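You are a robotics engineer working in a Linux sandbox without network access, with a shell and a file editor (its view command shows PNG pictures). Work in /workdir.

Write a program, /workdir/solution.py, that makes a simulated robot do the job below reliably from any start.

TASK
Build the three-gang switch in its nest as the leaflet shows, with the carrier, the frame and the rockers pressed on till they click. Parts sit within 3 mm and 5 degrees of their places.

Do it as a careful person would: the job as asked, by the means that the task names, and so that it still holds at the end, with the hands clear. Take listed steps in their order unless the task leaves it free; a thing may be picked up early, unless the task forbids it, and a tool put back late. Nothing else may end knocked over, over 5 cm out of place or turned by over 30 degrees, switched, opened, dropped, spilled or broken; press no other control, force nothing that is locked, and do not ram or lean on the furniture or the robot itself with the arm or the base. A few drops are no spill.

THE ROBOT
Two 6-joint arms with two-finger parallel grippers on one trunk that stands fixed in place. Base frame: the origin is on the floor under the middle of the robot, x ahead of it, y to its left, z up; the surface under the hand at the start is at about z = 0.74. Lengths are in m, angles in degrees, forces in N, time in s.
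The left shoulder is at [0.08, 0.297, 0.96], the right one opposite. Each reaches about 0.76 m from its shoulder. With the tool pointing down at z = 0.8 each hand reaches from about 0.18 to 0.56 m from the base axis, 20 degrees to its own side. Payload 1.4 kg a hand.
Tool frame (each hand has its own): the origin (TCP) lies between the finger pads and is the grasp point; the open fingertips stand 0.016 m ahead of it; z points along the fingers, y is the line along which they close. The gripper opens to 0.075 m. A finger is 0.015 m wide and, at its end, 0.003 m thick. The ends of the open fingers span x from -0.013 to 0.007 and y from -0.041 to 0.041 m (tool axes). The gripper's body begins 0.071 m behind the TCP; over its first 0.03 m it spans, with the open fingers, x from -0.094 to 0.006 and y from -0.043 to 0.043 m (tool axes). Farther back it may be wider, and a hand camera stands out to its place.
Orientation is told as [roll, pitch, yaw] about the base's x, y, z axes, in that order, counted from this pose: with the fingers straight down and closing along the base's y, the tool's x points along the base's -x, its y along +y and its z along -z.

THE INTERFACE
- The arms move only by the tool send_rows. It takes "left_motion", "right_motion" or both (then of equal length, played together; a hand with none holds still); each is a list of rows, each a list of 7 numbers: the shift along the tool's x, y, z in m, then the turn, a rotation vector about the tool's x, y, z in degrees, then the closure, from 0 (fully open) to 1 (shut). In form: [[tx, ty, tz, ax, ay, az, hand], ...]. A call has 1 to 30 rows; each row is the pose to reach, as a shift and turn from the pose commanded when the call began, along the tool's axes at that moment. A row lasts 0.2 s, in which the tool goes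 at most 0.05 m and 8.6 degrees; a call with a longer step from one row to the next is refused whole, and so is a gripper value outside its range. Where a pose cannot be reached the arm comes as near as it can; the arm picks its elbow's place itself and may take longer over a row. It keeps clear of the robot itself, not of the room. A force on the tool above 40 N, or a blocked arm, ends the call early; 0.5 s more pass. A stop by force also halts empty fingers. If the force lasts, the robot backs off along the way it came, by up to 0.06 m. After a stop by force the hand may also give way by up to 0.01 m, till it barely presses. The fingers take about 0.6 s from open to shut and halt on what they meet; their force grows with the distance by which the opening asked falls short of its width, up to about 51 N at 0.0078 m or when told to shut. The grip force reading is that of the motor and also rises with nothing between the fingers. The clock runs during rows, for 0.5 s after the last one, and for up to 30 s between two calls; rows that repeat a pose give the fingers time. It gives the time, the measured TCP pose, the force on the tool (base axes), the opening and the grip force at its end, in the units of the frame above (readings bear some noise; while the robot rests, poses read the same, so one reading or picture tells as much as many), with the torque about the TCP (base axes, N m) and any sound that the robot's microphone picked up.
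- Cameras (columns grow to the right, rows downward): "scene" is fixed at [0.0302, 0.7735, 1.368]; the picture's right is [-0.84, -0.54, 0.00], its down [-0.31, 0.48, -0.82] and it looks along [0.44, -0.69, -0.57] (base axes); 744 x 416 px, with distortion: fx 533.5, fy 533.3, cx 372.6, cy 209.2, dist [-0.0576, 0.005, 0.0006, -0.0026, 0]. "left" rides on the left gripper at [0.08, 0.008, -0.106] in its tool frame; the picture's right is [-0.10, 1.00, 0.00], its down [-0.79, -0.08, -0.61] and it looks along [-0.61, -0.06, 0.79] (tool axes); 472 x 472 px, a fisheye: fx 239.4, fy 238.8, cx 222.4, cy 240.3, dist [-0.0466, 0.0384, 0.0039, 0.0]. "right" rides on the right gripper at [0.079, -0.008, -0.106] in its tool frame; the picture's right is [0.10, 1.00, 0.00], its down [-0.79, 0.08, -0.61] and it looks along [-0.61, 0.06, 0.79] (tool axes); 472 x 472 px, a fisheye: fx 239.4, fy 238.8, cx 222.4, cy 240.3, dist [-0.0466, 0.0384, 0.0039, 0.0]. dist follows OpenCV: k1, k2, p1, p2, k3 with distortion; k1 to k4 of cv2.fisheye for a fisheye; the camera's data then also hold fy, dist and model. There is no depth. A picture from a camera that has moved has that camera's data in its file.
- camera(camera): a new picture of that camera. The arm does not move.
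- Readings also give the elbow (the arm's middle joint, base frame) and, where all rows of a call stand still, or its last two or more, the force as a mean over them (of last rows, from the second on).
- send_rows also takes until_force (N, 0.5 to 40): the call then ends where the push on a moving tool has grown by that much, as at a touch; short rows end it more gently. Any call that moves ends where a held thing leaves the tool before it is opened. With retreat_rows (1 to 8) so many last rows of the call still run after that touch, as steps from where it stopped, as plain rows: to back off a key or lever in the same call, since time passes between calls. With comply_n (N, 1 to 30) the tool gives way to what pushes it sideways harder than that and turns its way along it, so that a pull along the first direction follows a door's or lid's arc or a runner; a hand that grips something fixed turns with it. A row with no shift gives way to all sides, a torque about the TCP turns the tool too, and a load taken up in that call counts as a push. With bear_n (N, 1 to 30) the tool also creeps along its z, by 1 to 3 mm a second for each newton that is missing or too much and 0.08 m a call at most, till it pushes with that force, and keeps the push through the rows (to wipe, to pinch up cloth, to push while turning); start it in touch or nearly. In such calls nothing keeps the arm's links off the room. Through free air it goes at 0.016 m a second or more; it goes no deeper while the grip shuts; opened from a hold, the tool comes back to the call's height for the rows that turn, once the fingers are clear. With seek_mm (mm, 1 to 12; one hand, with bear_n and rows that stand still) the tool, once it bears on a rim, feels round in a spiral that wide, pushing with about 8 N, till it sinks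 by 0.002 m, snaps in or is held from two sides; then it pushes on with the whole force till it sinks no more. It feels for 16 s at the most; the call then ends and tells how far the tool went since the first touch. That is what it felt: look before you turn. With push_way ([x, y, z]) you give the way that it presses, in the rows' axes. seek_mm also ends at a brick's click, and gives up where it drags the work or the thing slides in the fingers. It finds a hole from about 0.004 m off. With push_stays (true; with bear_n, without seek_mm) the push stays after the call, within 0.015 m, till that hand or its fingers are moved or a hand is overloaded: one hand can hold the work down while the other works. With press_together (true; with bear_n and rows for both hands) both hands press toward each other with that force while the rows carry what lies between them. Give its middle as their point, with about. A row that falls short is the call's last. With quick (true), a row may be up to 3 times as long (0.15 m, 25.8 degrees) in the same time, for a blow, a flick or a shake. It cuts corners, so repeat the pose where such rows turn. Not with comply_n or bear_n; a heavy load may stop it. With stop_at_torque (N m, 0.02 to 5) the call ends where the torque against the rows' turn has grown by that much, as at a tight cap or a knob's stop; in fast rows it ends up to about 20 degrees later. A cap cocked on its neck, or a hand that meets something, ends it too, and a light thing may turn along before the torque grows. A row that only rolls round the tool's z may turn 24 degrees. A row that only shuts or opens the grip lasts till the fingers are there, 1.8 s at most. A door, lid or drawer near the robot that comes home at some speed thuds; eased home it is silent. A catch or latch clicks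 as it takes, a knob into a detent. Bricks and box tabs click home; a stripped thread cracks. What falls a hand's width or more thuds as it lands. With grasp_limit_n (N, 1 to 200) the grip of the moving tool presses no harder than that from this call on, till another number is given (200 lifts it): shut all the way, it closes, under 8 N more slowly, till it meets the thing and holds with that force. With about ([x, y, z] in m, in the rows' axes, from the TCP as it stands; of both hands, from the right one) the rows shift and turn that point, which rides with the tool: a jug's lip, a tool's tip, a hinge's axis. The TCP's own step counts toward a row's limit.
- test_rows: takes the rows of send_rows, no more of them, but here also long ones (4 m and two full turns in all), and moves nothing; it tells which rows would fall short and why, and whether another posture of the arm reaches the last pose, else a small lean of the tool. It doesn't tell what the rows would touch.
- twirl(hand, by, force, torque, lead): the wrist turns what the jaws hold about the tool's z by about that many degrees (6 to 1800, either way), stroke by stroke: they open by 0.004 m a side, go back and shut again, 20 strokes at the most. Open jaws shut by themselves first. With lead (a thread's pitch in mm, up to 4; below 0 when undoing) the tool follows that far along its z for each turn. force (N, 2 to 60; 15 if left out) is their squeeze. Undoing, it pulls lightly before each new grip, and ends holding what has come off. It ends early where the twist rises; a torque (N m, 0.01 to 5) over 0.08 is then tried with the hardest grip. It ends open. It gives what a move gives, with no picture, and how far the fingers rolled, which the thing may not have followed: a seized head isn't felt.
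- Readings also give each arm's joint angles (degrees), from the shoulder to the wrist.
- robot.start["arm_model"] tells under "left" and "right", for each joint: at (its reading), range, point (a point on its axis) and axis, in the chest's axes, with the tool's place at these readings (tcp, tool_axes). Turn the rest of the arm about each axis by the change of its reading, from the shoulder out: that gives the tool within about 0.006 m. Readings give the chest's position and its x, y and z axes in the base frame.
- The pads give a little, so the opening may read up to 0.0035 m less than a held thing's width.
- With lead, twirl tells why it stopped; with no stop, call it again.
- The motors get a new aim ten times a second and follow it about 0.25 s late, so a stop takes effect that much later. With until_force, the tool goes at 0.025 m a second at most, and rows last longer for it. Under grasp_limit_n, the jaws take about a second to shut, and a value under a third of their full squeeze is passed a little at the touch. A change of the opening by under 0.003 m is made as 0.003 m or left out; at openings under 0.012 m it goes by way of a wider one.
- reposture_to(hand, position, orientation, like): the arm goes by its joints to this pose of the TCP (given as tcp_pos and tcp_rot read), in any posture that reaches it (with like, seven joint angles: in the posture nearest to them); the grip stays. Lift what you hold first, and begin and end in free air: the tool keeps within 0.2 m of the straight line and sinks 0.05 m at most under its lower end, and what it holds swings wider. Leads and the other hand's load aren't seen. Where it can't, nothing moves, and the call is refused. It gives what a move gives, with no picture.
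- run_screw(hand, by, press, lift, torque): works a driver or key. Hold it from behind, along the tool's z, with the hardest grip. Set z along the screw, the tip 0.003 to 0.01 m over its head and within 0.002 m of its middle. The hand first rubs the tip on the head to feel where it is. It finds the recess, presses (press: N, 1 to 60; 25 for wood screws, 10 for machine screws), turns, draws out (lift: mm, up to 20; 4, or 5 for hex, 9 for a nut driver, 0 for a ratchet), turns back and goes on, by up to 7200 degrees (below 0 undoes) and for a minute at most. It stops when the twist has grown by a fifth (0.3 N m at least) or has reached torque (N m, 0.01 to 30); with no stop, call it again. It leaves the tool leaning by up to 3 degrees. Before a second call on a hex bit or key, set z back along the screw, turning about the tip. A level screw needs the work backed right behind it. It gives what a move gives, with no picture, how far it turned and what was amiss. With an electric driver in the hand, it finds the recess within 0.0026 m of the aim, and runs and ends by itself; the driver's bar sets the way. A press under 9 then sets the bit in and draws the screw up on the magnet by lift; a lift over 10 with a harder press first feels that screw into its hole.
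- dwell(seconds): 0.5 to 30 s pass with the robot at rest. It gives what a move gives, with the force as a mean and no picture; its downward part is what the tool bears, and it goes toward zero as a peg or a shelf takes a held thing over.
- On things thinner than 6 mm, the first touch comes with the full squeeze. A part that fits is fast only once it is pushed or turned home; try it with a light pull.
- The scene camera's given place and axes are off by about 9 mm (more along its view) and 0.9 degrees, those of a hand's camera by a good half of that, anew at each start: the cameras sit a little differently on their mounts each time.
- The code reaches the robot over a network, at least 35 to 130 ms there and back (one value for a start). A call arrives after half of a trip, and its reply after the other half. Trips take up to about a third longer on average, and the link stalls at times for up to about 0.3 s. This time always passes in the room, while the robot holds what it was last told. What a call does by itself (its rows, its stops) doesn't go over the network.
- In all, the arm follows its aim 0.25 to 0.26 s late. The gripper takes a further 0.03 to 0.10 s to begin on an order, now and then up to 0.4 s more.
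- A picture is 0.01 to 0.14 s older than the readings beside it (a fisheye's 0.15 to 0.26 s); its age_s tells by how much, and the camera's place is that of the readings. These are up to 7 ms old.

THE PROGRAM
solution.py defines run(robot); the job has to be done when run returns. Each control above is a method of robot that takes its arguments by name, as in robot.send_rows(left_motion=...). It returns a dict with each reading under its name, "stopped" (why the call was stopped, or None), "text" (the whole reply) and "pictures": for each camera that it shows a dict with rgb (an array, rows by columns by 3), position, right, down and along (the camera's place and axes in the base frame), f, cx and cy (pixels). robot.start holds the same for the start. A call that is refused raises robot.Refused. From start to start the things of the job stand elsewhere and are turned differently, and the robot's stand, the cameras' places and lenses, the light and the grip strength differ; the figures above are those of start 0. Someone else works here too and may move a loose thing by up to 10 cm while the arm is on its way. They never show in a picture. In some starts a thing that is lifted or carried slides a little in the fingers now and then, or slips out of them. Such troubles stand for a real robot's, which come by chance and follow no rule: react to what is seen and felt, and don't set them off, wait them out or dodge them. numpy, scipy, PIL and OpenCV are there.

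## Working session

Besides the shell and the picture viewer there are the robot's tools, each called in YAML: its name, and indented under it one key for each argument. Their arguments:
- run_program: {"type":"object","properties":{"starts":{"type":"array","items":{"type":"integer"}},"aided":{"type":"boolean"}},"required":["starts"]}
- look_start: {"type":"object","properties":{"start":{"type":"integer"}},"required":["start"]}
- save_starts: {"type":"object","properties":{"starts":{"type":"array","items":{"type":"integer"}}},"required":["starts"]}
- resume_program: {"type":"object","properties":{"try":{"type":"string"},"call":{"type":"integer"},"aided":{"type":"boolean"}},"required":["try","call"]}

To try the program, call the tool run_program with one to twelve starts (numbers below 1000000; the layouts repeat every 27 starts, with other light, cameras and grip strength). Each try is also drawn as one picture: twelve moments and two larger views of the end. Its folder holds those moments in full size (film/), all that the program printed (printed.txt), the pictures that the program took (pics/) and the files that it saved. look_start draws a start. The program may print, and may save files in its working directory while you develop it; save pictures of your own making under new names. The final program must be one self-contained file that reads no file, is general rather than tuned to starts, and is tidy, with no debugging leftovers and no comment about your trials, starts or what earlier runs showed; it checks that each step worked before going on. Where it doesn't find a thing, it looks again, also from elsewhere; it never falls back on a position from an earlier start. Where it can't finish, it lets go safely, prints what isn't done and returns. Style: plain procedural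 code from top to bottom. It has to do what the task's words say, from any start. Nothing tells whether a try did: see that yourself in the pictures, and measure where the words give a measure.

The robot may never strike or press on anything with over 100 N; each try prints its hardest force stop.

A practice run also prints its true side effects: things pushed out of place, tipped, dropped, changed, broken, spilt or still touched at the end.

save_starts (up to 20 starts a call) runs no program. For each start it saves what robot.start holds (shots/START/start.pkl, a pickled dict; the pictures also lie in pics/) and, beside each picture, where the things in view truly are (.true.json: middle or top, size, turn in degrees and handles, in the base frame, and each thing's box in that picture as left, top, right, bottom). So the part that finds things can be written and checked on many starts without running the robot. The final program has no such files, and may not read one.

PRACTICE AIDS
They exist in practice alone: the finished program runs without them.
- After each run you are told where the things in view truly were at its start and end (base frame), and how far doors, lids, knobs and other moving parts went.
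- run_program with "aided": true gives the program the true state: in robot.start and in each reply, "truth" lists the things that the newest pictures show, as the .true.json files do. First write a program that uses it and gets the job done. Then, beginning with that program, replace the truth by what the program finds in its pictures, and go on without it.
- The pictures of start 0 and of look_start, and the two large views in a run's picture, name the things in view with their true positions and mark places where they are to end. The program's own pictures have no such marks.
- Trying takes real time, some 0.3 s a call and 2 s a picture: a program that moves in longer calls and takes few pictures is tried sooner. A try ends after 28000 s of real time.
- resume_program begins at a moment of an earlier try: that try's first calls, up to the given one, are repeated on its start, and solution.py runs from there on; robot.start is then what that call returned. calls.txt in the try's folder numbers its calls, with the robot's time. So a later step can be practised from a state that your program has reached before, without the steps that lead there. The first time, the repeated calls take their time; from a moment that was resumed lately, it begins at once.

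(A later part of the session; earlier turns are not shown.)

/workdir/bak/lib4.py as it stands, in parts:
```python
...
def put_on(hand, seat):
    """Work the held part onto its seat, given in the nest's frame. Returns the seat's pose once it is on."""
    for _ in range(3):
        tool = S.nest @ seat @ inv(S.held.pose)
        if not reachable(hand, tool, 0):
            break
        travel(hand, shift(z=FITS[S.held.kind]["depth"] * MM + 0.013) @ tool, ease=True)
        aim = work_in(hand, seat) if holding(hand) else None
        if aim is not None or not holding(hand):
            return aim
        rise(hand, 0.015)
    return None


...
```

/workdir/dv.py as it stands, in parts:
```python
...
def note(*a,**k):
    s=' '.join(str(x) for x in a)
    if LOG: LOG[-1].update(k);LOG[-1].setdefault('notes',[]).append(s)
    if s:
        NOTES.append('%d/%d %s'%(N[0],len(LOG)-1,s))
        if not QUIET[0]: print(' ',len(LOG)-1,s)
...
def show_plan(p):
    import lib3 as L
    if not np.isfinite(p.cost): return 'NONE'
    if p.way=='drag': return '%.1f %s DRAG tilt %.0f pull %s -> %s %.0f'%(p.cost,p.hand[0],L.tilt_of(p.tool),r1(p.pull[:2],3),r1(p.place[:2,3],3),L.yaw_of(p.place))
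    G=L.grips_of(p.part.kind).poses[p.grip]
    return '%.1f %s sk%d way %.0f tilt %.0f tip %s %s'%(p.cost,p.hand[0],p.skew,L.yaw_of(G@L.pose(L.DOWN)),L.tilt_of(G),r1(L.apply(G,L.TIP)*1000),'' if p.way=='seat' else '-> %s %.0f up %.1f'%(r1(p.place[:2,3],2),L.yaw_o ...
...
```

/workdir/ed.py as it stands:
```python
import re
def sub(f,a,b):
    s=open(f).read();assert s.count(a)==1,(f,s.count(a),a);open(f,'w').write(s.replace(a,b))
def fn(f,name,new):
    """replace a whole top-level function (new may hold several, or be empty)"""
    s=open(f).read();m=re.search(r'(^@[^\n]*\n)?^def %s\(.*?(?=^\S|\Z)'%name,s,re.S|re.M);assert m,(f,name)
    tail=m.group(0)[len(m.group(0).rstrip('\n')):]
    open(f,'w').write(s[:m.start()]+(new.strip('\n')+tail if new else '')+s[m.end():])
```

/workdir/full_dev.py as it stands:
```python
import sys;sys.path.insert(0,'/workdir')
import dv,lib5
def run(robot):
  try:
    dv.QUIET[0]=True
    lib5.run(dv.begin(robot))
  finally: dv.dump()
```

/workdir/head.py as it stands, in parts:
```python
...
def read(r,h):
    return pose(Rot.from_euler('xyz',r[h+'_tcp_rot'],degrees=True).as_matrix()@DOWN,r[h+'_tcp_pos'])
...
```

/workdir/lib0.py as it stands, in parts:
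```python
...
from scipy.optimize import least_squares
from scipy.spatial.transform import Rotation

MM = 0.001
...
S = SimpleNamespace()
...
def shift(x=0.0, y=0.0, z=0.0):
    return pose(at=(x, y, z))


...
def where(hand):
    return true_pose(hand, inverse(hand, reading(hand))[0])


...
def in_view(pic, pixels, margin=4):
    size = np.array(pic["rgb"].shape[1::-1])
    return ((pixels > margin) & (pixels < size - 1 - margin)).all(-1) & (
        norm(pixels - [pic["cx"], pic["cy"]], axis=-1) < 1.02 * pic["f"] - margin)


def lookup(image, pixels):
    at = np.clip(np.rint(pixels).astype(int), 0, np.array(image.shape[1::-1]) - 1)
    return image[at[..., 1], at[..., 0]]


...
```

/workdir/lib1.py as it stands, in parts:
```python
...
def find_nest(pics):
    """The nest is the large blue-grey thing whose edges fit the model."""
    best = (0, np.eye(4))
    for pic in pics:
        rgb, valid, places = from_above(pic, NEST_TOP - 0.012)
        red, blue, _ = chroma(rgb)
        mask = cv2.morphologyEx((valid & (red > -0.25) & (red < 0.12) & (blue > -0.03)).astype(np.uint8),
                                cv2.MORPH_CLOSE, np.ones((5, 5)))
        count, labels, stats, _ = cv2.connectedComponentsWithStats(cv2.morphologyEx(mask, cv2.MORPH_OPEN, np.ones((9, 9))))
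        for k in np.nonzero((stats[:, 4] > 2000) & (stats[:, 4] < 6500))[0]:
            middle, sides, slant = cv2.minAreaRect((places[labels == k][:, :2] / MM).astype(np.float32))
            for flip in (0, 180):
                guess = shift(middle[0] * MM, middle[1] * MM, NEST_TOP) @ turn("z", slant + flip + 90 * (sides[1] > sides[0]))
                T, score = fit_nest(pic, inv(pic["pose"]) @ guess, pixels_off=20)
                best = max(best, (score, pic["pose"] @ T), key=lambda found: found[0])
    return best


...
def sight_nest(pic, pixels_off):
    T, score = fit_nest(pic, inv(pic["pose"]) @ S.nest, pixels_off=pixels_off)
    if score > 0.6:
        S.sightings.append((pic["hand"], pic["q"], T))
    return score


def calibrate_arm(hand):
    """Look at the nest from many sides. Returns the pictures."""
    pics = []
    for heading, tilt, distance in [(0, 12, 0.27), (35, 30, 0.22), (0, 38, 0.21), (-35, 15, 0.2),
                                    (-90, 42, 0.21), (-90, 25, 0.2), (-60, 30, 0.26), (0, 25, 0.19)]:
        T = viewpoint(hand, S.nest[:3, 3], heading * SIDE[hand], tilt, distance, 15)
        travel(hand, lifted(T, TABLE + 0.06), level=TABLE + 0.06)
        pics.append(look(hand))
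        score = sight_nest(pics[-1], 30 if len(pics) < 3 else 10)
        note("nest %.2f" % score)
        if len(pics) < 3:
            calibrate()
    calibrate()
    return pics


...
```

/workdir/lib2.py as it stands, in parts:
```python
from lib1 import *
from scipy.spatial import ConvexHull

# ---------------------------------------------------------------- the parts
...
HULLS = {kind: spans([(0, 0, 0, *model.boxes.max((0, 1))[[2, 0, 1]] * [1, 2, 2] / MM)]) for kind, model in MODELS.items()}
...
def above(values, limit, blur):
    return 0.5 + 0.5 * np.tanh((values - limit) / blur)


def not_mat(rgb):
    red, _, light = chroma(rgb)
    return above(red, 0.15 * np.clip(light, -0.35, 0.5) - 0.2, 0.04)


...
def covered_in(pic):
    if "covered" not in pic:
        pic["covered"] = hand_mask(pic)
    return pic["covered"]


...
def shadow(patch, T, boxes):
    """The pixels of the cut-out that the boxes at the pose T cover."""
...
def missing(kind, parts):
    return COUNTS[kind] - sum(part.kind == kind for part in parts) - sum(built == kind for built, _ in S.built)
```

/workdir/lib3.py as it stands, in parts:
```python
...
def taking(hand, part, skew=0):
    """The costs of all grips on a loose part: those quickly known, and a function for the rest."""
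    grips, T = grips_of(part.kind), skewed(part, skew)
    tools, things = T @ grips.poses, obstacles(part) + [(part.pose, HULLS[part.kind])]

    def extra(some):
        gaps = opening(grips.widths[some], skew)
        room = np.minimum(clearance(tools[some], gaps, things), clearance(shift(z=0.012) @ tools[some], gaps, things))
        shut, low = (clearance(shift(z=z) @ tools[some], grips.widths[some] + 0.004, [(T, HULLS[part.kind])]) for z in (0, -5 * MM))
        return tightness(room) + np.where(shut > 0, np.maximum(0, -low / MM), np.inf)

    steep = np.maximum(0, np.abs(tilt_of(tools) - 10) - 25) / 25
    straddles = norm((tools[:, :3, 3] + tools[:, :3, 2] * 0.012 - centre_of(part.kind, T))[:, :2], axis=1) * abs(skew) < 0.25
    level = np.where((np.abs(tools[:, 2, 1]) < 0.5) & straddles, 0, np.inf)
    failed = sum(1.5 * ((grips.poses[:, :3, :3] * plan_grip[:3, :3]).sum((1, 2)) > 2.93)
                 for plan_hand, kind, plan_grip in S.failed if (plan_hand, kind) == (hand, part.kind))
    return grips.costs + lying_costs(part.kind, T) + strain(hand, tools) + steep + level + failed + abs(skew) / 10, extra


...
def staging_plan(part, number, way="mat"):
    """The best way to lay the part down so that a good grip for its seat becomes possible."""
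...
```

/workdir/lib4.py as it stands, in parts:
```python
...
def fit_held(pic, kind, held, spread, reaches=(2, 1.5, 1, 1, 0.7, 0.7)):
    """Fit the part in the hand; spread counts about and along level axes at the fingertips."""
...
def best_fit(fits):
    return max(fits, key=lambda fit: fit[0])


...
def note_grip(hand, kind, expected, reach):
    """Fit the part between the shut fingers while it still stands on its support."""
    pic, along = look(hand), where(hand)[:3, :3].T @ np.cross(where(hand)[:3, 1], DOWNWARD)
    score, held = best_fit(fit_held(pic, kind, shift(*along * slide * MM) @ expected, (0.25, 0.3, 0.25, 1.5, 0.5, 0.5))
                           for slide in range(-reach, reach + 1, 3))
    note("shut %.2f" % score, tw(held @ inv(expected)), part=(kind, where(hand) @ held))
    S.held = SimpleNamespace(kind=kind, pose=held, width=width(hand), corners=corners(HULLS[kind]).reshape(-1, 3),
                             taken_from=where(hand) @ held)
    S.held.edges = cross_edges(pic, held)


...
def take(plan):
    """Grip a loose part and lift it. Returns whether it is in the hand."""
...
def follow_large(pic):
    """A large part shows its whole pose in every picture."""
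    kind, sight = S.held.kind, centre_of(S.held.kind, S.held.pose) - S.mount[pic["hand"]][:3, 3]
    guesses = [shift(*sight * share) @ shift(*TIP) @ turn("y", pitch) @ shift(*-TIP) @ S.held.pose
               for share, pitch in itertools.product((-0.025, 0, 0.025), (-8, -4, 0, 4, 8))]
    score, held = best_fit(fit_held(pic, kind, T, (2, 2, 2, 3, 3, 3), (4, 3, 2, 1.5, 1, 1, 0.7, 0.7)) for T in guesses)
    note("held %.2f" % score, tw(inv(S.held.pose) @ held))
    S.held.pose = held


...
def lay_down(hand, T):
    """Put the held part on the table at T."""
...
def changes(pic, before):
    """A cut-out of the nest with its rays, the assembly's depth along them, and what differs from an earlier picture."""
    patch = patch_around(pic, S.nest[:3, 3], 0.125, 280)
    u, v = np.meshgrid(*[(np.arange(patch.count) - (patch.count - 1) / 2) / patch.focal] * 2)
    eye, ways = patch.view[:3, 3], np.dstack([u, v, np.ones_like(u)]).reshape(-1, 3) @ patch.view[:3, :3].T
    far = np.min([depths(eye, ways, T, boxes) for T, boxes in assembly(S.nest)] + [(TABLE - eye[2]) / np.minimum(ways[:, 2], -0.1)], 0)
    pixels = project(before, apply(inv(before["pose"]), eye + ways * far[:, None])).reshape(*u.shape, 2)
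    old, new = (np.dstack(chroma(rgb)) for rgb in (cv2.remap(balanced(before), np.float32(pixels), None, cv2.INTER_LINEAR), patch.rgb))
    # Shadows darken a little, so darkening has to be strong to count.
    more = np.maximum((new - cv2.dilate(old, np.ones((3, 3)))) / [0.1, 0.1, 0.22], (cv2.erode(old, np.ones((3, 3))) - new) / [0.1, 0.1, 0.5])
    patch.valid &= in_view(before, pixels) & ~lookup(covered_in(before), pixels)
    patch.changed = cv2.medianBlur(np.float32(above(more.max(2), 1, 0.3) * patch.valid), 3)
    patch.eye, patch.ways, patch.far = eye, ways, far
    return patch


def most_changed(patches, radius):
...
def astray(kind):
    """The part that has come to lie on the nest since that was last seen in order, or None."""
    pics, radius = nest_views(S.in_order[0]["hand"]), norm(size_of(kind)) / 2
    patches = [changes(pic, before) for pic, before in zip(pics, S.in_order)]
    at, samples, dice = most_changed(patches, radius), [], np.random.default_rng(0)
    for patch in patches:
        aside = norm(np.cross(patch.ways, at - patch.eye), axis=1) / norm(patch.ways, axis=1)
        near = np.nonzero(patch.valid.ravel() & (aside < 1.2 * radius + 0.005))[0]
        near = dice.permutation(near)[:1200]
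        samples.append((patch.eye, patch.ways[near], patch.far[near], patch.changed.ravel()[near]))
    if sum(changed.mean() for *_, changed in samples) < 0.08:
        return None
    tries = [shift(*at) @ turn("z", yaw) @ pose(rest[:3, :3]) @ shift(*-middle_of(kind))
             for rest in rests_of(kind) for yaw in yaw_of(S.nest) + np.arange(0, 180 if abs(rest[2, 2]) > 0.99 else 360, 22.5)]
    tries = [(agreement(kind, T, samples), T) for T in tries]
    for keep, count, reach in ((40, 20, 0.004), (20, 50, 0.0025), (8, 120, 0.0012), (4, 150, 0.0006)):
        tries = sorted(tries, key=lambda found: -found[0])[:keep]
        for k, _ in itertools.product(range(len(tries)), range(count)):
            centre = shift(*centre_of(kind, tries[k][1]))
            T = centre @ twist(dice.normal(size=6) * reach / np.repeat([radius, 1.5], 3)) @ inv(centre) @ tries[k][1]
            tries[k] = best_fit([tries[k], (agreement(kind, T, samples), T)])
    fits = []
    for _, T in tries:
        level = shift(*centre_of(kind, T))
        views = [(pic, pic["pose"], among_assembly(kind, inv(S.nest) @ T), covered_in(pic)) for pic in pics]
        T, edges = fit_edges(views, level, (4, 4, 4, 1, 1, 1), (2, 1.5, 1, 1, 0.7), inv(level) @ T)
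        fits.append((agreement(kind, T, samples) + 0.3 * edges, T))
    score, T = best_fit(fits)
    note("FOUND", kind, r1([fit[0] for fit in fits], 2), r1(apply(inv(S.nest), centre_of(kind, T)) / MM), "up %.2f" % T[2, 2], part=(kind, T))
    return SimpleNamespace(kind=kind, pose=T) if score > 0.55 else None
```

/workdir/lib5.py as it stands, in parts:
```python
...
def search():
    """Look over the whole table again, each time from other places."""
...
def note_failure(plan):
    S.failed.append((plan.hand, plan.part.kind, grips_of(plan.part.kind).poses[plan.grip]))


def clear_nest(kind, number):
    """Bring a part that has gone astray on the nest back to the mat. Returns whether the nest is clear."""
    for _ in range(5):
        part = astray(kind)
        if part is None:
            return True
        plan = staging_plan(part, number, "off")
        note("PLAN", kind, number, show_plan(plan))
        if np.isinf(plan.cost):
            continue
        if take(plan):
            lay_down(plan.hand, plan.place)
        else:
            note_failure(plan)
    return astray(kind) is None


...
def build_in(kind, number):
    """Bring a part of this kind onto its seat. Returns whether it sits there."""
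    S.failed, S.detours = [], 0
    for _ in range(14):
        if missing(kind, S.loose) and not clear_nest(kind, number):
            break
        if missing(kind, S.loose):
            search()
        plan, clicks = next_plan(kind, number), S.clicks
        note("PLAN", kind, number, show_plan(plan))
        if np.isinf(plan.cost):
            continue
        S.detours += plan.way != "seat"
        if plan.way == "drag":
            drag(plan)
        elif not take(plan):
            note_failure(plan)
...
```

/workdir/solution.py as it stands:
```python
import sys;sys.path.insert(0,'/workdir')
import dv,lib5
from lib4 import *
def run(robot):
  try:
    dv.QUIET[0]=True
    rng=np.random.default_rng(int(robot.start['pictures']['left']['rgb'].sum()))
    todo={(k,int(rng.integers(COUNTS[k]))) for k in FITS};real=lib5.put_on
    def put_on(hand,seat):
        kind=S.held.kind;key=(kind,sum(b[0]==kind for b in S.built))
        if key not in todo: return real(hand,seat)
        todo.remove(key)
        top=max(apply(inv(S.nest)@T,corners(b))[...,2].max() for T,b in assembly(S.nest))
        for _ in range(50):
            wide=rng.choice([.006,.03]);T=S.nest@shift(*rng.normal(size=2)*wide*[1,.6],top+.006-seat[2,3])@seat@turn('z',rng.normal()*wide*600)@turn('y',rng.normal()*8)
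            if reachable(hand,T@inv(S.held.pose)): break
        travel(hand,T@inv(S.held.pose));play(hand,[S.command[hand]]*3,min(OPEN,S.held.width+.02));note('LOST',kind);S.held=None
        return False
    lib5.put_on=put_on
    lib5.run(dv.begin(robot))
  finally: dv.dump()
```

```bash
cd /workdir; python - <<'E'
from ed import *
sub('lib3.py',"""    level = np.where((np.abs(tools[:, 2, 1]) < 0.5) & straddles, 0, np.inf)
""","""    level = np.where((np.abs(tools[:, 2, 1]) < 0.5) & straddles & (grips.widths < OPEN - 0.01 * bool(skew)), 0, np.inf)
""")
sub('lib4.py','''    """The part that has come to lie on the nest since that was last seen in order, or None."""''','''    """The part that has come to lie on the nest since that was last seen in order, with a score for how sure that is."""''')
sub('lib4.py',"""    if sum(changed.mean() for *_, changed in samples) < 0.08:
        return None
""","""    if sum(changed.mean() for *_, changed in samples) < 0.08:
        return SimpleNamespace(score=0)
""")
sub('lib4.py',"""    return SimpleNamespace(kind=kind, pose=T) if score > 0.55 else None""","""    return SimpleNamespace(kind=kind, pose=T, score=score)""")
sub('lib4.py',"""    patch.valid &= in_view(before, pixels) & ~lookup(covered_in(before), pixels)
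    patch.changed = cv2.medianBlur(np.float32(above(more.max(2), 1, 0.3) * patch.valid), 3)
""","""    patch.valid &= in_view(before, pixels) & ~lookup(covered_in(before), pixels)
    for other in S.loose + S.fixtures:
        patch.valid &= shadow(patch, other.pose, HULLS[other.kind] + [[-4 * MM], [4 * MM]]) < 0.5
    solid_there = np.maximum(not_mat(patch.rgb), above(-new[..., 2], 0.6, 0.1))
    patch.changed = cv2.medianBlur(np.float32(above(more.max(2), 1, 0.3) * solid_there * patch.valid), 3)
""")
fn('lib5.py','clear_nest','''
def recover(kind, number):
    """Find a lost part on the table or on the nest, and bring it from there back to the mat."""
    part = astray(kind)
    if part.score < 0.8:
        search()
    if missing(kind, S.loose) and part.score > 0.55:
        plan = staging_plan(part, number, "off")
        note("PLAN", kind, number, show_plan(plan))
        if np.isinf(plan.cost):
            return
        if take(plan):
            lay_down(plan.hand, plan.place)
        else:
            note_failure(plan)
''')
sub('lib5.py',"""        if missing(kind, S.loose) and not clear_nest(kind, number):
            break
        if missing(kind, S.loose):
            search()
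        plan, clicks""","""        for _ in range(3):
            if missing(kind, S.loose):
                recover(kind, number)
        plan, clicks""")
E
cat > build.py <<'E'
"""concatenate lib0..lib5 into final.py without dev lines"""
import re,ast,sys
src=''
for k in range(6):
    s=open(f'lib{k}.py').read()
    s=re.sub(r'^from lib\d import \*\n','',s,flags=re.M)
    s=s.replace('from scipy.spatial import ConvexHull\n','') if k else s
    src+=('\n\n' if k else '')+s.strip('\n')+'\n'
src=src.replace('from scipy.spatial.transform','from scipy.spatial import ConvexHull\nfrom scipy.spatial.transform',1)
src=''.join(l for l in src.splitlines(True) if not re.match(r'\s*(note|checkpoint)\(',l) and not l.rstrip().endswith('# dev'))
src=re.sub(r'\n{4,}','\n\n\n',src)
src=open('top.txt').read()+src
open('final.py','w').write(src)
tree=ast.parse(src)
# unused names
names=[n.id for n in ast.walk(tree) if isinstance(n,ast.Name) and isinstance(n.ctx,ast.Load)]
for n in tree.body:
    for t in ([n.name] if isinstance(n,ast.FunctionDef) else [x.id for x in ast.walk(n) if isinstance(x,ast.Name) and isinstance(x.ctx,ast.Store)] if isinstance(n,ast.Assign) else []):
        if t not in names and t not in('run','_'): print('unused',t)
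import builtins
defined={n.name for n in ast.walk(tree) if isinstance(n,ast.FunctionDef)}|{x.id for x in ast.walk(tree) if isinstance(x,ast.Name) and isinstance(x.ctx,ast.Store)}|{a.arg for a in ast.walk(tree) if isinstance(a,ast.arg)}|{(a.asname or a.name) for a in ast.walk(tree) if isinstance(a,ast.alias)}|set(dir(builtins))
print('undefined',set(names)-defined)
for f in tree.body:
    if isinstance(f,ast.FunctionDef):
        st={x.id for x in ast.walk(f) if isinstance(x,ast.Name) and isinstance(x.ctx,ast.Store)}|{a.arg for a in f.args.args}
        ld={x.id for x in ast.walk(f) if isinstance(x,ast.Name) and isinstance(x.ctx,ast.Load)}|{x.target.id for x in ast.walk(f) if isinstance(x,ast.AugAssign) and isinstance(x.target,ast.Name)}
        if st-ld-{'_'}: print('unused in',f.name,st-ld-{'_'})
print(len(src.splitlines()),'lines; longest',max(map(len,src.splitlines())))
E
cat > top.txt <<'E'
"""Builds the three-gang switch in its nest.

The hand cameras and arms are first calibrated on the fingers and on the nest, and the table is surveyed. Each part is
then gripped, landed on the rim of its seat, worked in under a light push, pressed till it clicks where it has a catch,
and checked by sight. A part that is lost, toppled or out of reach is looked for and laid ready anew.
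"""
E
python build.py
```

```text
undefined set()
unused in find_nest {'count'}
unused in calibrate_arm {'score'}
unused in note_grip {'score'}
unused in follow_large {'score'}
2131 lines; longest 142
```

```bash
cd /workdir; python - <<'E'
from ed import *
sub('lib1.py',"count, labels, stats, _ =","_, labels, stats, _ =")
sub('lib1.py',"""        score = sight_nest(pics[-1], 30 if len(pics) < 3 else 10)
        note("nest %.2f" % score)
""","""        sight_nest(pics[-1], 30 if len(pics) < 3 else 10)
""")
sub('lib1.py',"""        S.sightings.append((pic["hand"], pic["q"], T))
    return score
""","""        S.sightings.append((pic["hand"], pic["q"], T))
    note("nest %.2f" % score)
""")
sub('lib4.py',"""    score, held = best_fit(fit_held(pic, kind, shift(*along * slide * MM) @ expected, (0.25, 0.3, 0.25, 1.5, 0.5, 0.5))
                           for slide in range(-reach, reach + 1, 3))
    note("shut %.2f" % score,""","""    _, held = best_fit(fit_held(pic, kind, shift(*along * slide * MM) @ expected, (0.25, 0.3, 0.25, 1.5, 0.5, 0.5))
                       for slide in range(-reach, reach + 1, 3))
    note("shut %.2f" % _,""")
sub('lib4.py',"""    score, held = best_fit(fit_held(pic, kind, T, (2, 2, 2, 3, 3, 3), (4, 3, 2, 1.5, 1, 1, 0.7, 0.7)) for T in guesses)
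    note("held %.2f" % score,""","""    _, held = best_fit(fit_held(pic, kind, T, (2, 2, 2, 3, 3, 3), (4, 3, 2, 1.5, 1, 1, 0.7, 0.7)) for T in guesses)
    note("held %.2f" % _,""")
E
python build.py; cp final.py solution.py
```

```text
undefined set()
2130 lines; longest 142
```

run_program:
  starts: [144,145]

```text
start 144: the program ran to its end; ended at 1745 s after 725 calls; force stops 0; side effects: none; picture: runs/042_start144/film.png
truly, at the start (base frame, m): common bar middle [0.51, 0.555, 0.749], turned 119.0 degrees; neon lamp block middle [0.639, 0.235, 0.749], turned 142.0 degrees; screw terminal middle [0.593, 0.112, 0.749], turned -104.0 degrees; seesaw contact middle [0.407, 0.085, 0.749], turned 99.0 degrees; plunger toggle middle [0.427, 0.181, 0.753], turned 172.0 degrees; screw terminal middle [0.45, 0.045, 0.749], turned 5.0 degrees; seesaw contact middle [0.363, 0.142, 0.749], turned -15.0 degrees; plunger toggle middle [0.502, -0.143, 0.753], turned -117.0 degrees; screw terminal middle [0.514, 0.352, 0.749], turned -156.0 degrees; seesaw contact middle [0.299, 0.214, 0.749], turned -106.0 degrees; plunger toggle middle [0.603, -0.188, 0.753], turned 110.0 degrees; toggle carrier middle [0.371, 0.387, 0.749], turned -65.0 degrees; gold frame middle [0.372, -0.108, 0.744], turned 64.0 degrees; white rocker middle [0.64, 0.297, 0.746], turned -151.0 degrees; white rocker middle [0.657, 0.139, 0.746], turned -85.0 degrees; white rocker middle [0.535, -0.038, 0.746], turned -136.0 degrees
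truly, at the end (base frame, m): toggle carrier middle [0.518, 0.13, 0.769], turned -90.0 degrees; gold frame middle [0.518, 0.13, 0.779], turned 90.0 degrees; white rocker middle [0.518, 0.1, 0.786], turned 92.0 degrees; white rocker middle [0.518, 0.16, 0.786], turned -92.0 degrees; white rocker middle [0.518, 0.13, 0.786], turned 90.0 degrees; frame rest middle [0.508, -0.22, 0.747], turned -90.0 degrees; switch housing middle [0.518, 0.13, 0.757], turned -90.0 degrees; stripper plate middle [0.393, -0.82, 0.746], turned -93.0 degrees
The switch is built.

start 145: the program ran to its end; ended at 2539 s after 982 calls; force stops 0; side effects: none; picture: runs/042_start145/film.png
truly, at the start (base frame, m): common bar middle [0.527, 0.095, 0.749], turned 73.0 degrees; neon lamp block middle [0.646, 0.279, 0.749], turned 164.0 degrees; screw terminal middle [0.588, 0.291, 0.749], turned -17.0 degrees; seesaw contact middle [0.351, -0.134, 0.749], turned 30.0 degrees; plunger toggle middle [0.376, -0.069, 0.753], turned 161.0 degrees; screw terminal middle [0.5, 0.261, 0.749], turned 109.0 degrees; seesaw contact middle [0.479, 0.042, 0.749], turned 30.0 degrees; plunger toggle middle [0.393, -0.257, 0.753], turned 139.0 degrees; screw terminal middle [0.597, 0.067, 0.749], turned 168.0 degrees; seesaw contact middle [0.385, 0.176, 0.749], turned -59.0 degrees; plunger toggle middle [0.539, -0.187, 0.753], turned 156.0 degrees; toggle carrier middle [0.663, 0.129, 0.749], turned -99.0 degrees; gold frame middle [0.559, -0.489, 0.752], turned -106.0 degrees; white rocker middle [0.682, -0.041, 0.746], turned -41.0 degrees; white rocker middle [0.609, -0.079, 0.746], turned 127.0 degrees; white rocker middle [0.471, -0.255, 0.746], turned 69.0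 degrees
truly, at the end (base frame, m): toggle carrier middle [0.518, -0.07, 0.769], turned -90.0 degrees; gold frame middle [0.518, -0.07, 0.779], turned 90.0 degrees; white rocker middle [0.518, -0.04, 0.786], turned 90.0 degrees; white rocker middle [0.518, -0.1, 0.786], turned -92.0 degrees; white rocker middle [0.518, -0.07, 0.786], turned 90.0 degrees; frame rest middle [0.518, -0.432, 0.747], turned -97.0 degrees; toggle holder middle [0.618, -0.27, 0.751], turned -90.0 degrees
The switch is built.
```

View /workdir/runs/042_start145/film.png

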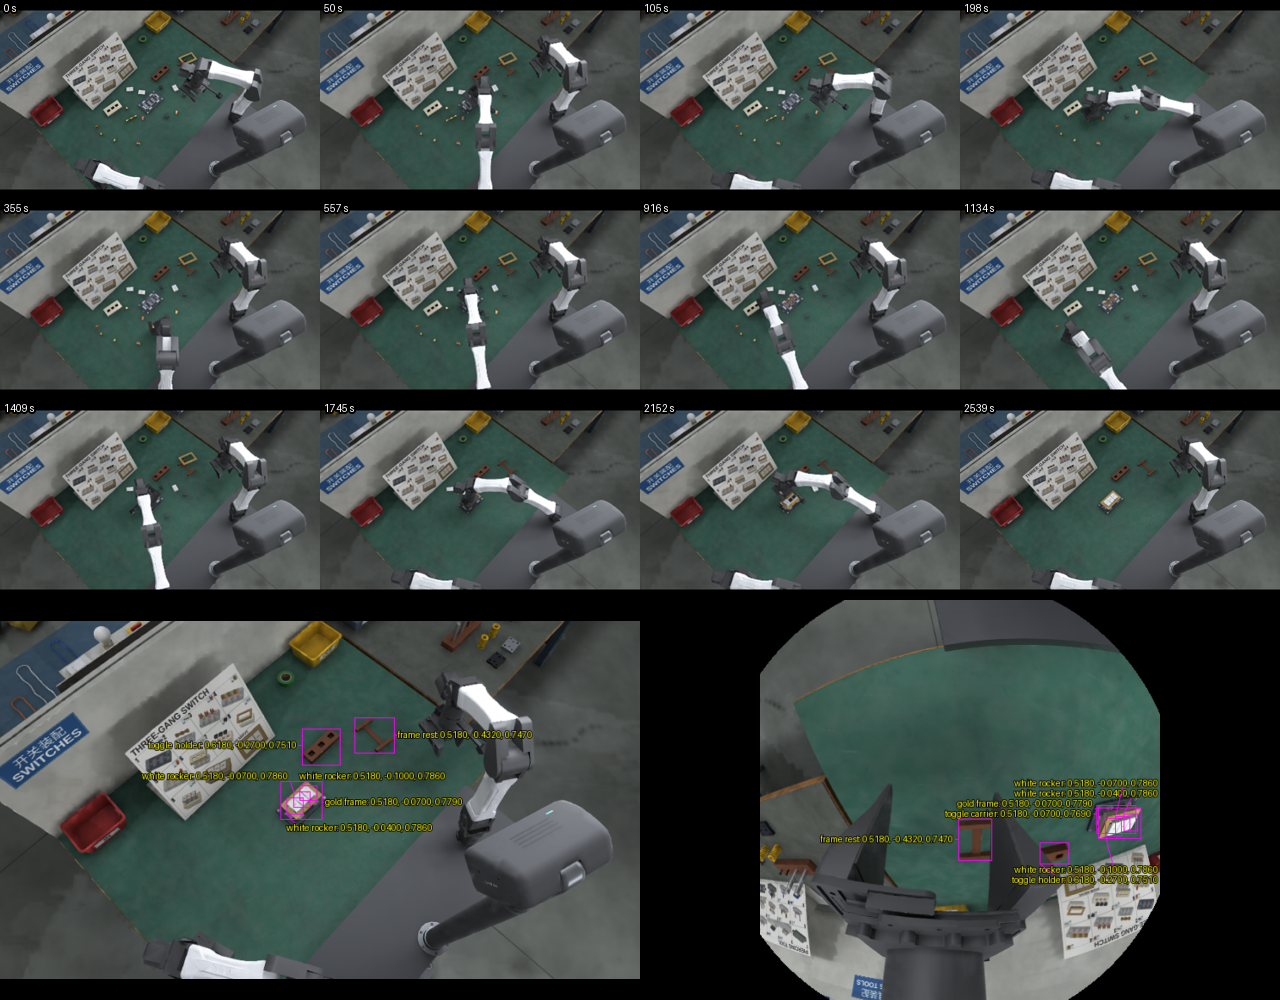

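```bash
cd /workdir; ls runs/042_start145; du -sh runs; df -h . | tail -1
```

```text
calls.txt
film
film.png
pics
printed.txt
solution.py
5.6G	runs
/dev/vda        252G  7.7G   74G  10% /
```

```bash
cd /workdir; cp full_dev.py solution.py
```

```text
(no output)
```

run_program:
  starts: [146,147,148,149,150,151,152,153,154,155,156,157]
  aided: true

```text
start 146: the program ran to its end; ended at 1279 s after 447 calls; force stops 0; side effects: none; picture: runs/043_start146/film.png
truly, at the start (base frame, m): common bar middle [0.727, 0.365, 0.749], turned 128.0 degrees; neon lamp block middle [0.314, 0.462, 0.749], turned 52.0 degrees; screw terminal middle [0.406, 0.138, 0.749], turned 110.0 degrees; seesaw contact middle [0.469, 0.252, 0.749], turned 75.0 degrees; plunger toggle middle [0.546, -0.102, 0.753], turned 128.0 degrees; screw terminal middle [0.705, 0.04, 0.749], turned -143.0 degrees; seesaw contact middle [0.368, 0.323, 0.749], turned 53.0 degrees; plunger toggle middle [0.413, -0.095, 0.753], turned 130.0 degrees; screw terminal middle [0.327, 0.251, 0.749], turned -165.0 degrees; seesaw contact middle [0.386, 0.017, 0.749], turned -145.0 degrees; plunger toggle middle [0.601, 0.115, 0.753], turned 0.0 degrees; toggle carrier middle [0.616, 0.236, 0.749], turned 173.0 degrees; gold frame middle [0.54, -0.327, 0.754], turned -123.0 degrees; white rocker middle [0.621, 0.042, 0.746], turned -73.0 degrees; white rocker middle [0.664, 0.156, 0.746], turned 25.0 degrees; white rocker middle [0.473, -0.054, 0.746], turned 24.0 degrees
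truly, at the end (base frame, m): common bar middle [0.536, 0.08, 0.763], turned 90.0 degrees; screw terminal middle [0.501, 0.11, 0.763], turned 90.0 degrees; seesaw contact middle [0.518, 0.05, 0.763], turned 90.0 degrees; plunger toggle middle [0.546, -0.102, 0.753], turned 128.0 degrees; screw terminal middle [0.705, 0.04, 0.749], turned -143.0 degrees; seesaw contact middle [0.518, 0.08, 0.763], turned 90.0 degrees; plunger toggle middle [0.413, -0.095, 0.753], turned 130.0 degrees; screw terminal middle [0.5, 0.051, 0.763], turned -90.0 degrees; seesaw contact middle [0.518, 0.111, 0.763], turned -90.0 degrees; plunger toggle middle [0.601, 0.115, 0.753], turned 0.0 degrees; toggle carrier middle [0.616, 0.236, 0.749], turned 173.0 degrees; gold frame middle [0.54, -0.327, 0.754], turned -123.0 degrees; white rocker middle [0.621, 0.042, 0.746], turned -73.0 degrees; white rocker middle [0.664, 0.156, 0.746], turned 25.0 degrees; white rocker middle [0.473, -0.054, 0.746], turned 24.0 degrees; frame rest middle [0.55, -0.292, 0.747], turned -92.0 degrees
Not built in: terminal 2, lamp 1, carrier 1, toggle 1, toggle 2, toggle 3, frame 1, rocker 1, rocker 2, rocker 3

start 147: the program ran to its end; ended at 1862 s after 695 calls; force stops 0; side effects: none; picture: runs/043_start147/film.png
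truly, at the start (base frame, m): common bar middle [0.446, 0.107, 0.749], turned -9.0 degrees; neon lamp block middle [0.491, 0.037, 0.749], turned 122.0 degrees; screw terminal middle [0.585, 0.181, 0.749], turned 57.0 degrees; seesaw contact middle [0.593, 0.11, 0.749], turned -121.0 degrees; plunger toggle middle [0.697, -0.227, 0.753], turned -117.0 degrees; screw terminal middle [0.557, 0.118, 0.749], turned -165.0 degrees; seesaw contact middle [0.538, 0.054, 0.749], turned -53.0 degrees; plunger toggle middle [0.529, -0.349, 0.753], turned -169.0 degrees; screw terminal middle [0.446, 0.009, 0.749], turned 99.0 degrees; seesaw contact middle [0.473, 0.307, 0.749], turned -141.0 degrees; plunger toggle middle [0.564, -0.509, 0.753], turned -173.0 degrees; toggle carrier middle [0.366, 0.01, 0.749], turned 114.0 degrees; gold frame middle [0.352, -0.209, 0.744], turned 48.0 degrees; white rocker middle [0.406, -0.271, 0.746], turned -64.0 degrees; white rocker middle [0.617, -0.02, 0.746], turned -168.0 degrees; white rocker middle [0.519, -0.185, 0.746], turned -88.0 degrees
truly, at the end (base frame, m): common bar middle [0.535, -0.07, 0.763], turned 90.0 degrees; plunger toggle middle [0.517, -0.04, 0.773], turned -91.0 degrees; screw terminal middle [0.5, -0.1, 0.763], turned -90.0 degrees; seesaw contact middle [0.517, -0.1, 0.763], turned -90.0 degrees; plunger toggle middle [0.517, -0.07, 0.773], turned -91.0 degrees; screw terminal middle [0.5, -0.07, 0.763], turned 90.0 degrees; plunger toggle middle [0.517, -0.1, 0.773], turned -92.0 degrees; toggle carrier middle [0.518, -0.07, 0.769], turned -90.0 degrees; gold frame middle [0.518, -0.07, 0.779], turned 90.0 degrees; white rocker middle [0.518, -0.07, 0.786], turned 89.0 degrees; white rocker middle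 [0.518, -0.04, 0.786], turned -92.0 degrees; white rocker middle [0.517, -0.1, 0.786], turned -93.0 degrees; frame rest middle [0.508, -0.42, 0.747], turned -90.0 degrees; toggle holder middle [0.618, -0.27, 0.751], turned -90.0 degrees
The switch is built.

start 148: the program did not end by itself; ended at 158 s after 88 calls; force stops 0; side effects: none; picture: runs/043_start148/film.png
truly, at the start (base frame, m): common bar middle [0.569, 0.375, 0.749], turned -105.0 degrees; neon lamp block middle [0.505, 0.274, 0.749], turned -93.0 degrees; screw terminal middle [0.506, -0.032, 0.749], turned 123.0 degrees; seesaw contact middle [0.664, 0.404, 0.749], turned 47.0 degrees; plunger toggle middle [0.599, 0.031, 0.753], turned -155.0 degrees; screw terminal middle [0.462, 0.19, 0.749], turned 167.0 degrees; seesaw contact middle [0.589, 0.213, 0.749], turned -5.0 degrees; plunger toggle middle [0.542, -0.14, 0.753], turned 88.0 degrees; screw terminal middle [0.409, 0.122, 0.749], turned 180.0 degrees; seesaw contact middle [0.518, 0.447, 0.749], turned -76.0 degrees; plunger toggle middle [0.32, -0.155, 0.753], turned -44.0 degrees; toggle carrier middle [0.418, 0.491, 0.749], turned -40.0 degrees; gold frame middle [0.527, -0.282, 0.753], turned -89.0 degrees; white rocker middle [0.328, 0.151, 0.746], turned 101.0 degrees; white rocker middle [0.396, 0.051, 0.746], turned 128.0 degrees; white rocker middle [0.414, -0.111, 0.746], turned -95.0 degrees
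truly, at the end (base frame, m): common bar middle [0.569, 0.375, 0.749], turned -105.0 degrees; neon lamp block middle [0.505, 0.274, 0.749], turned -93.0 degrees; screw terminal middle [0.506, -0.032, 0.749], turned 123.0 degrees; seesaw contact middle [0.664, 0.404, 0.749], turned 47.0 degrees; plunger toggle middle [0.599, 0.031, 0.753], turned -155.0 degrees; screw terminal middle [0.462, 0.19, 0.749], turned 167.0 degrees; seesaw contact middle [0.589, 0.213, 0.749], turned -5.0 degrees; plunger toggle middle [0.542, -0.14, 0.753], turned 88.0 degrees; screw terminal middle [0.409, 0.122, 0.749], turned 180.0 degrees; seesaw contact middle [0.518, 0.447, 0.749], turned -76.0 degrees; plunger toggle middle [0.32, -0.155, 0.753], turned -44.0 degrees; toggle carrier middle [0.418, 0.491, 0.749], turned -40.0 degrees; gold frame middle [0.527, -0.282, 0.753], turned -89.0 degrees; white rocker middle [0.328, 0.151, 0.746], turned 101.0 degrees; white rocker middle [0.396, 0.051, 0.746], turned 128.0 degrees; white rocker middle [0.414, -0.111, 0.746], turned -95.0 degrees

start 149: the program did not end by itself; ended at 158 s after 88 calls; force stops 0; side effects: none; picture: runs/043_start149/film.png
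truly, at the start (base frame, m): common bar middle [0.354, 0.291, 0.749], turned 168.0 degrees; neon lamp block middle [0.562, 0.252, 0.749], turned 12.0 degrees; screw terminal middle [0.62, 0.284, 0.749], turned 158.0 degrees; seesaw contact middle [0.448, 0.173, 0.749], turned 164.0 degrees; plunger toggle middle [0.52, -0.187, 0.753], turned 141.0 degrees; screw terminal middle [0.344, 0.134, 0.749], turned 70.0 degrees; seesaw contact middle [0.397, 0.057, 0.749], turned 3.0 degrees; plunger toggle middle [0.479, -0.052, 0.753], turned -18.0 degrees; screw terminal middle [0.578, 0.302, 0.749], turned 169.0 degrees; seesaw contact middle [0.39, 0.191, 0.749], turned 156.0 degrees; plunger toggle middle [0.49, -0.098, 0.753], turned -20.0 degrees; toggle carrier middle [0.636, 0.188, 0.749], turned -113.0 degrees; gold frame middle [0.59, -0.375, 0.758], turned 7.0 degrees; white rocker middle [0.528, 0.193, 0.746], turned 81.0 degrees; white rocker middle [0.36, -0.102, 0.746], turned -89.0 degrees; white rocker middle [0.672, 0.036, 0.746], turned 30.0 degrees
truly, at the end (base frame, m): common bar middle [0.354, 0.291, 0.749], turned 168.0 degrees; neon lamp block middle [0.562, 0.252, 0.749], turned 12.0 degrees; screw terminal middle [0.62, 0.284, 0.749], turned 158.0 degrees; seesaw contact middle [0.448, 0.173, 0.749], turned 164.0 degrees; plunger toggle middle [0.52, -0.187, 0.753], turned 141.0 degrees; screw terminal middle [0.344, 0.134, 0.749], turned 70.0 degrees; seesaw contact middle [0.397, 0.057, 0.749], turned 3.0 degrees; plunger toggle middle [0.479, -0.052, 0.753], turned -18.0 degrees; screw terminal middle [0.578, 0.302, 0.749], turned 169.0 degrees; seesaw contact middle [0.39, 0.191, 0.749], turned 156.0 degrees; plunger toggle middle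 [0.49, -0.098, 0.753], turned -20.0 degrees; toggle carrier middle [0.636, 0.188, 0.749], turned -113.0 degrees; gold frame middle [0.59, -0.375, 0.758], turned 7.0 degrees; white rocker middle [0.528, 0.193, 0.746], turned 81.0 degrees; white rocker middle [0.36, -0.102, 0.746], turned -89.0 degrees; white rocker middle [0.672, 0.036, 0.746], turned 30.0 degrees

start 150: the simulator could not run this start; take another

start 151: the simulator could not run this start; take another

start 152: the program ran to its end; ended at 2450 s after 842 calls; force stops 0; side effects: none; picture: runs/043_start152/film.png
truly, at the start (base frame, m): common bar middle [0.318, 0.225, 0.749], turned 81.0 degrees; neon lamp block middle [0.592, 0.337, 0.749], turned -81.0 degrees; screw terminal middle [0.58, 0.241, 0.749], turned 105.0 degrees; seesaw contact middle [0.568, -0.196, 0.749], turned -85.0 degrees; plunger toggle middle [0.693, -0.197, 0.753], turned 62.0 degrees; screw terminal middle [0.422, 0.252, 0.749], turned 66.0 degrees; seesaw contact middle [0.538, 0.292, 0.749], turned 73.0 degrees; plunger toggle middle [0.515, -0.221, 0.753], turned -118.0 degrees; screw terminal middle [0.714, -0.1, 0.749], turned -89.0 degrees; seesaw contact middle [0.413, 0.114, 0.749], turned 37.0 degrees; plunger toggle middle [0.676, -0.397, 0.753], turned 23.0 degrees; toggle carrier middle [0.529, 0.175, 0.749], turned -170.0 degrees; gold frame middle [0.47, -0.311, 0.744], turned 8.0 degrees; white rocker middle [0.349, -0.198, 0.746], turned -159.0 degrees; white rocker middle [0.446, 0.048, 0.746], turned 126.0 degrees; white rocker middle [0.409, -0.459, 0.746], turned -93.0 degrees
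truly, at the end (base frame, m): neon lamp block middle [0.518, -0.114, 0.763], turned 90.0 degrees; seesaw contact middle [0.518, -0.04, 0.763], turned -90.0 degrees; plunger toggle middle [0.518, -0.04, 0.773], turned 90.0 degrees; seesaw contact middle [0.518, -0.099, 0.763], turned 90.0 degrees; plunger toggle middle [0.517, -0.069, 0.773], turned -91.0 degrees; seesaw contact middle [0.517, -0.07, 0.763], turned 90.0 degrees; plunger toggle middle [0.517, -0.1, 0.773], turned 90.0 degrees; toggle carrier middle [0.518, -0.07, 0.769], turned 90.0 degrees; gold frame middle [0.518, -0.07, 0.779], turned 90.0 degrees; white rocker middle [0.518, -0.07, 0.786], turned -91.0 degrees; white rocker middle [0.518, -0.04, 0.786], turned 90.0 degrees; white rocker middle [0.518, -0.1, 0.786], turned 90.0 degrees; frame rest middle [0.508, -0.42, 0.747], turned -90.0 degrees; toggle holder middle [0.618, -0.27, 0.751], turned -90.0 degrees
The switch is built.

start 153: the simulator could not run this start; take another

start 154: the program ran to its end; ended at 2389 s after 871 calls; force stops 0; side effects: none; picture: runs/043_start154/film.png
truly, at the start (base frame, m): common bar middle [0.659, 0.071, 0.749], turned -78.0 degrees; neon lamp block middle [0.606, 0.122, 0.749], turned 33.0 degrees; screw terminal middle [0.465, -0.131, 0.749], turned 147.0 degrees; seesaw contact middle [0.537, 0.248, 0.749], turned -29.0 degrees; plunger toggle middle [0.707, 0.093, 0.753], turned -107.0 degrees; screw terminal middle [0.596, 0.254, 0.749], turned 66.0 degrees; seesaw contact middle [0.504, 0.427, 0.749], turned -10.0 degrees; plunger toggle middle [0.341, -0.072, 0.753], turned -12.0 degrees; screw terminal middle [0.622, 0.046, 0.749], turned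 -61.0 degrees; seesaw contact middle [0.491, 0.135, 0.749], turned 127.0 degrees; plunger toggle middle [0.683, -0.09, 0.753], turned -44.0 degrees; toggle carrier middle [0.357, 0.131, 0.749], turned -5.0 degrees; gold frame middle [0.438, -0.347, 0.753], turned 54.0 degrees; white rocker middle [0.39, -0.033, 0.746], turned 176.0 degrees; white rocker middle [0.697, -0.009, 0.746], turned -155.0 degrees; white rocker middle [0.483, -0.21, 0.746], turned 89.0 degrees
truly, at the end (base frame, m): toggle carrier middle [0.518, 0.03, 0.769], turned -90.0 degrees; gold frame middle [0.518, 0.03, 0.779], turned 90.0 degrees; white rocker middle [0.518, 0.03, 0.786], turned 91.0 degrees; white rocker middle [0.518, 0.06, 0.786], turned 92.0 degrees; white rocker middle [0.518, 0.0, 0.786], turned 90.0 degrees; frame rest middle [0.508, -0.32, 0.747], turned -90.0 degrees
The switch is built.

start 155: the program ran to its end; ended at 2183 s after 777 calls; force stops 0; side effects: none; picture: runs/043_start155/film.png
truly, at the start (base frame, m): common bar middle [0.506, 0.239, 0.749], turned -45.0 degrees; neon lamp block middle [0.37, 0.074, 0.749], turned -100.0 degrees; screw terminal middle [0.401, 0.039, 0.749], turned 113.0 degrees; seesaw contact middle [0.436, 0.034, 0.749], turned 11.0 degrees; plunger toggle middle [0.708, -0.011, 0.753], turned -33.0 degrees; screw terminal middle [0.581, 0.116, 0.749], turned -122.0 degrees; seesaw contact middle [0.647, 0.107, 0.749], turned 63.0 degrees; plunger toggle middle [0.618, -0.018, 0.753], turned -33.0 degrees; screw terminal middle [0.498, 0.331, 0.749], turned 115.0 degrees; seesaw contact middle [0.459, 0.128, 0.749], turned 101.0 degrees; plunger toggle middle [0.712, -0.327, 0.753],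 turned -8.0 degrees; toggle carrier middle [0.54, 0.447, 0.749], turned 165.0 degrees; gold frame middle [0.341, -0.294, 0.744], turned -164.0 degrees; white rocker middle [0.272, -0.09, 0.746], turned -179.0 degrees; white rocker middle [0.367, -0.03, 0.746], turned 165.0 degrees; white rocker middle [0.523, -0.139, 0.746], turned -177.0 degrees
truly, at the end (base frame, m): toggle carrier middle [0.518, 0.03, 0.769], turned 90.0 degrees; gold frame middle [0.518, 0.03, 0.779], turned -90.0 degrees; white rocker middle [0.518, 0.03, 0.786], turned -89.0 degrees; white rocker middle [0.518, 0.0, 0.786], turned 92.0 degrees; white rocker middle [0.518, 0.06, 0.786], turned -89.0 degrees; frame rest middle [0.508, -0.32, 0.747], turned -90.0 degrees
The switch is built.

start 156: the simulator could not run this start; take another

start 157: the program ran to its end; ended at 1856 s after 705 calls; force stops 0; side effects: none; picture: runs/043_start157/film.png
truly, at the start (base frame, m): common bar middle [0.302, 0.19, 0.749], turned 47.0 degrees; neon lamp block middle [0.479, 0.13, 0.749], turned -27.0 degrees; screw terminal middle [0.515, 0.216, 0.749], turned 12.0 degrees; seesaw contact middle [0.329, 0.096, 0.749], turned -99.0 degrees; plunger toggle middle [0.452, 0.078, 0.753], turned -152.0 degrees; screw terminal middle [0.567, 0.335, 0.749], turned -59.0 degrees; seesaw contact middle [0.469, 0.338, 0.749], turned 90.0 degrees; plunger toggle middle [0.519, 0.169, 0.753], turned -134.0 degrees; screw terminal middle [0.683, -0.02, 0.749], turned 124.0 degrees; seesaw contact middle [0.657, 0.258, 0.749], turned -151.0 degrees; plunger toggle middle [0.416, -0.206, 0.753], turned -153.0 degrees; toggle carrier middle [0.534, 0.272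, 0.749], turned -2.0 degrees; gold frame middle [0.343, -0.011, 0.744], turned 128.0 degrees; white rocker middle [0.679, -0.218, 0.746], turned -94.0 degrees; white rocker middle [0.621, -0.027, 0.746], turned 111.0 degrees; white rocker middle [0.504, -0.094, 0.746], turned 21.0 degrees
truly, at the end (base frame, m): toggle carrier middle [0.518, 0.03, 0.769], turned -90.0 degrees; gold frame middle [0.518, 0.03, 0.779], turned 90.0 degrees; white rocker middle [0.518, 0.06, 0.786], turned 92.0 degrees; white rocker middle [0.518, 0.0, 0.786], turned 92.0 degrees; white rocker middle [0.518, 0.03, 0.786], turned 91.0 degrees; frame rest middle [0.508, -0.32, 0.747], turned -90.0 degrees
The switch is built.
```

```bash
cd /workdir; ls runs | tail -14; for s in 148 149; do ls runs/043_start$s; tail -3 runs/043_start$s/calls.txt | cut -c1-200; cat runs/043_start$s/printed.txt | tail -5; done; free -m; dmesg 2>/dev/null | tail -5
```

```text
042_start144
042_start145
043_start146
043_start147
043_start148
043_start149
043_start150
043_start151
043_start152
043_start153
043_start154
043_start155
043_start156
043_start157
calls.txt
film
film.png
pics
printed.txt
solution.py
86 152.6 s camera
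87 158.2 s send_rows
88 158.3 s camera
calls.txt
film
film.png
pics
printed.txt
solution.py
86 152.4 s camera
87 157.3 s send_rows
88 157.7 s camera
               total        used        free      shared  buff/cache   available
Mem:            3984         281        3786          13          81        3703
Swap:              0           0           0
```

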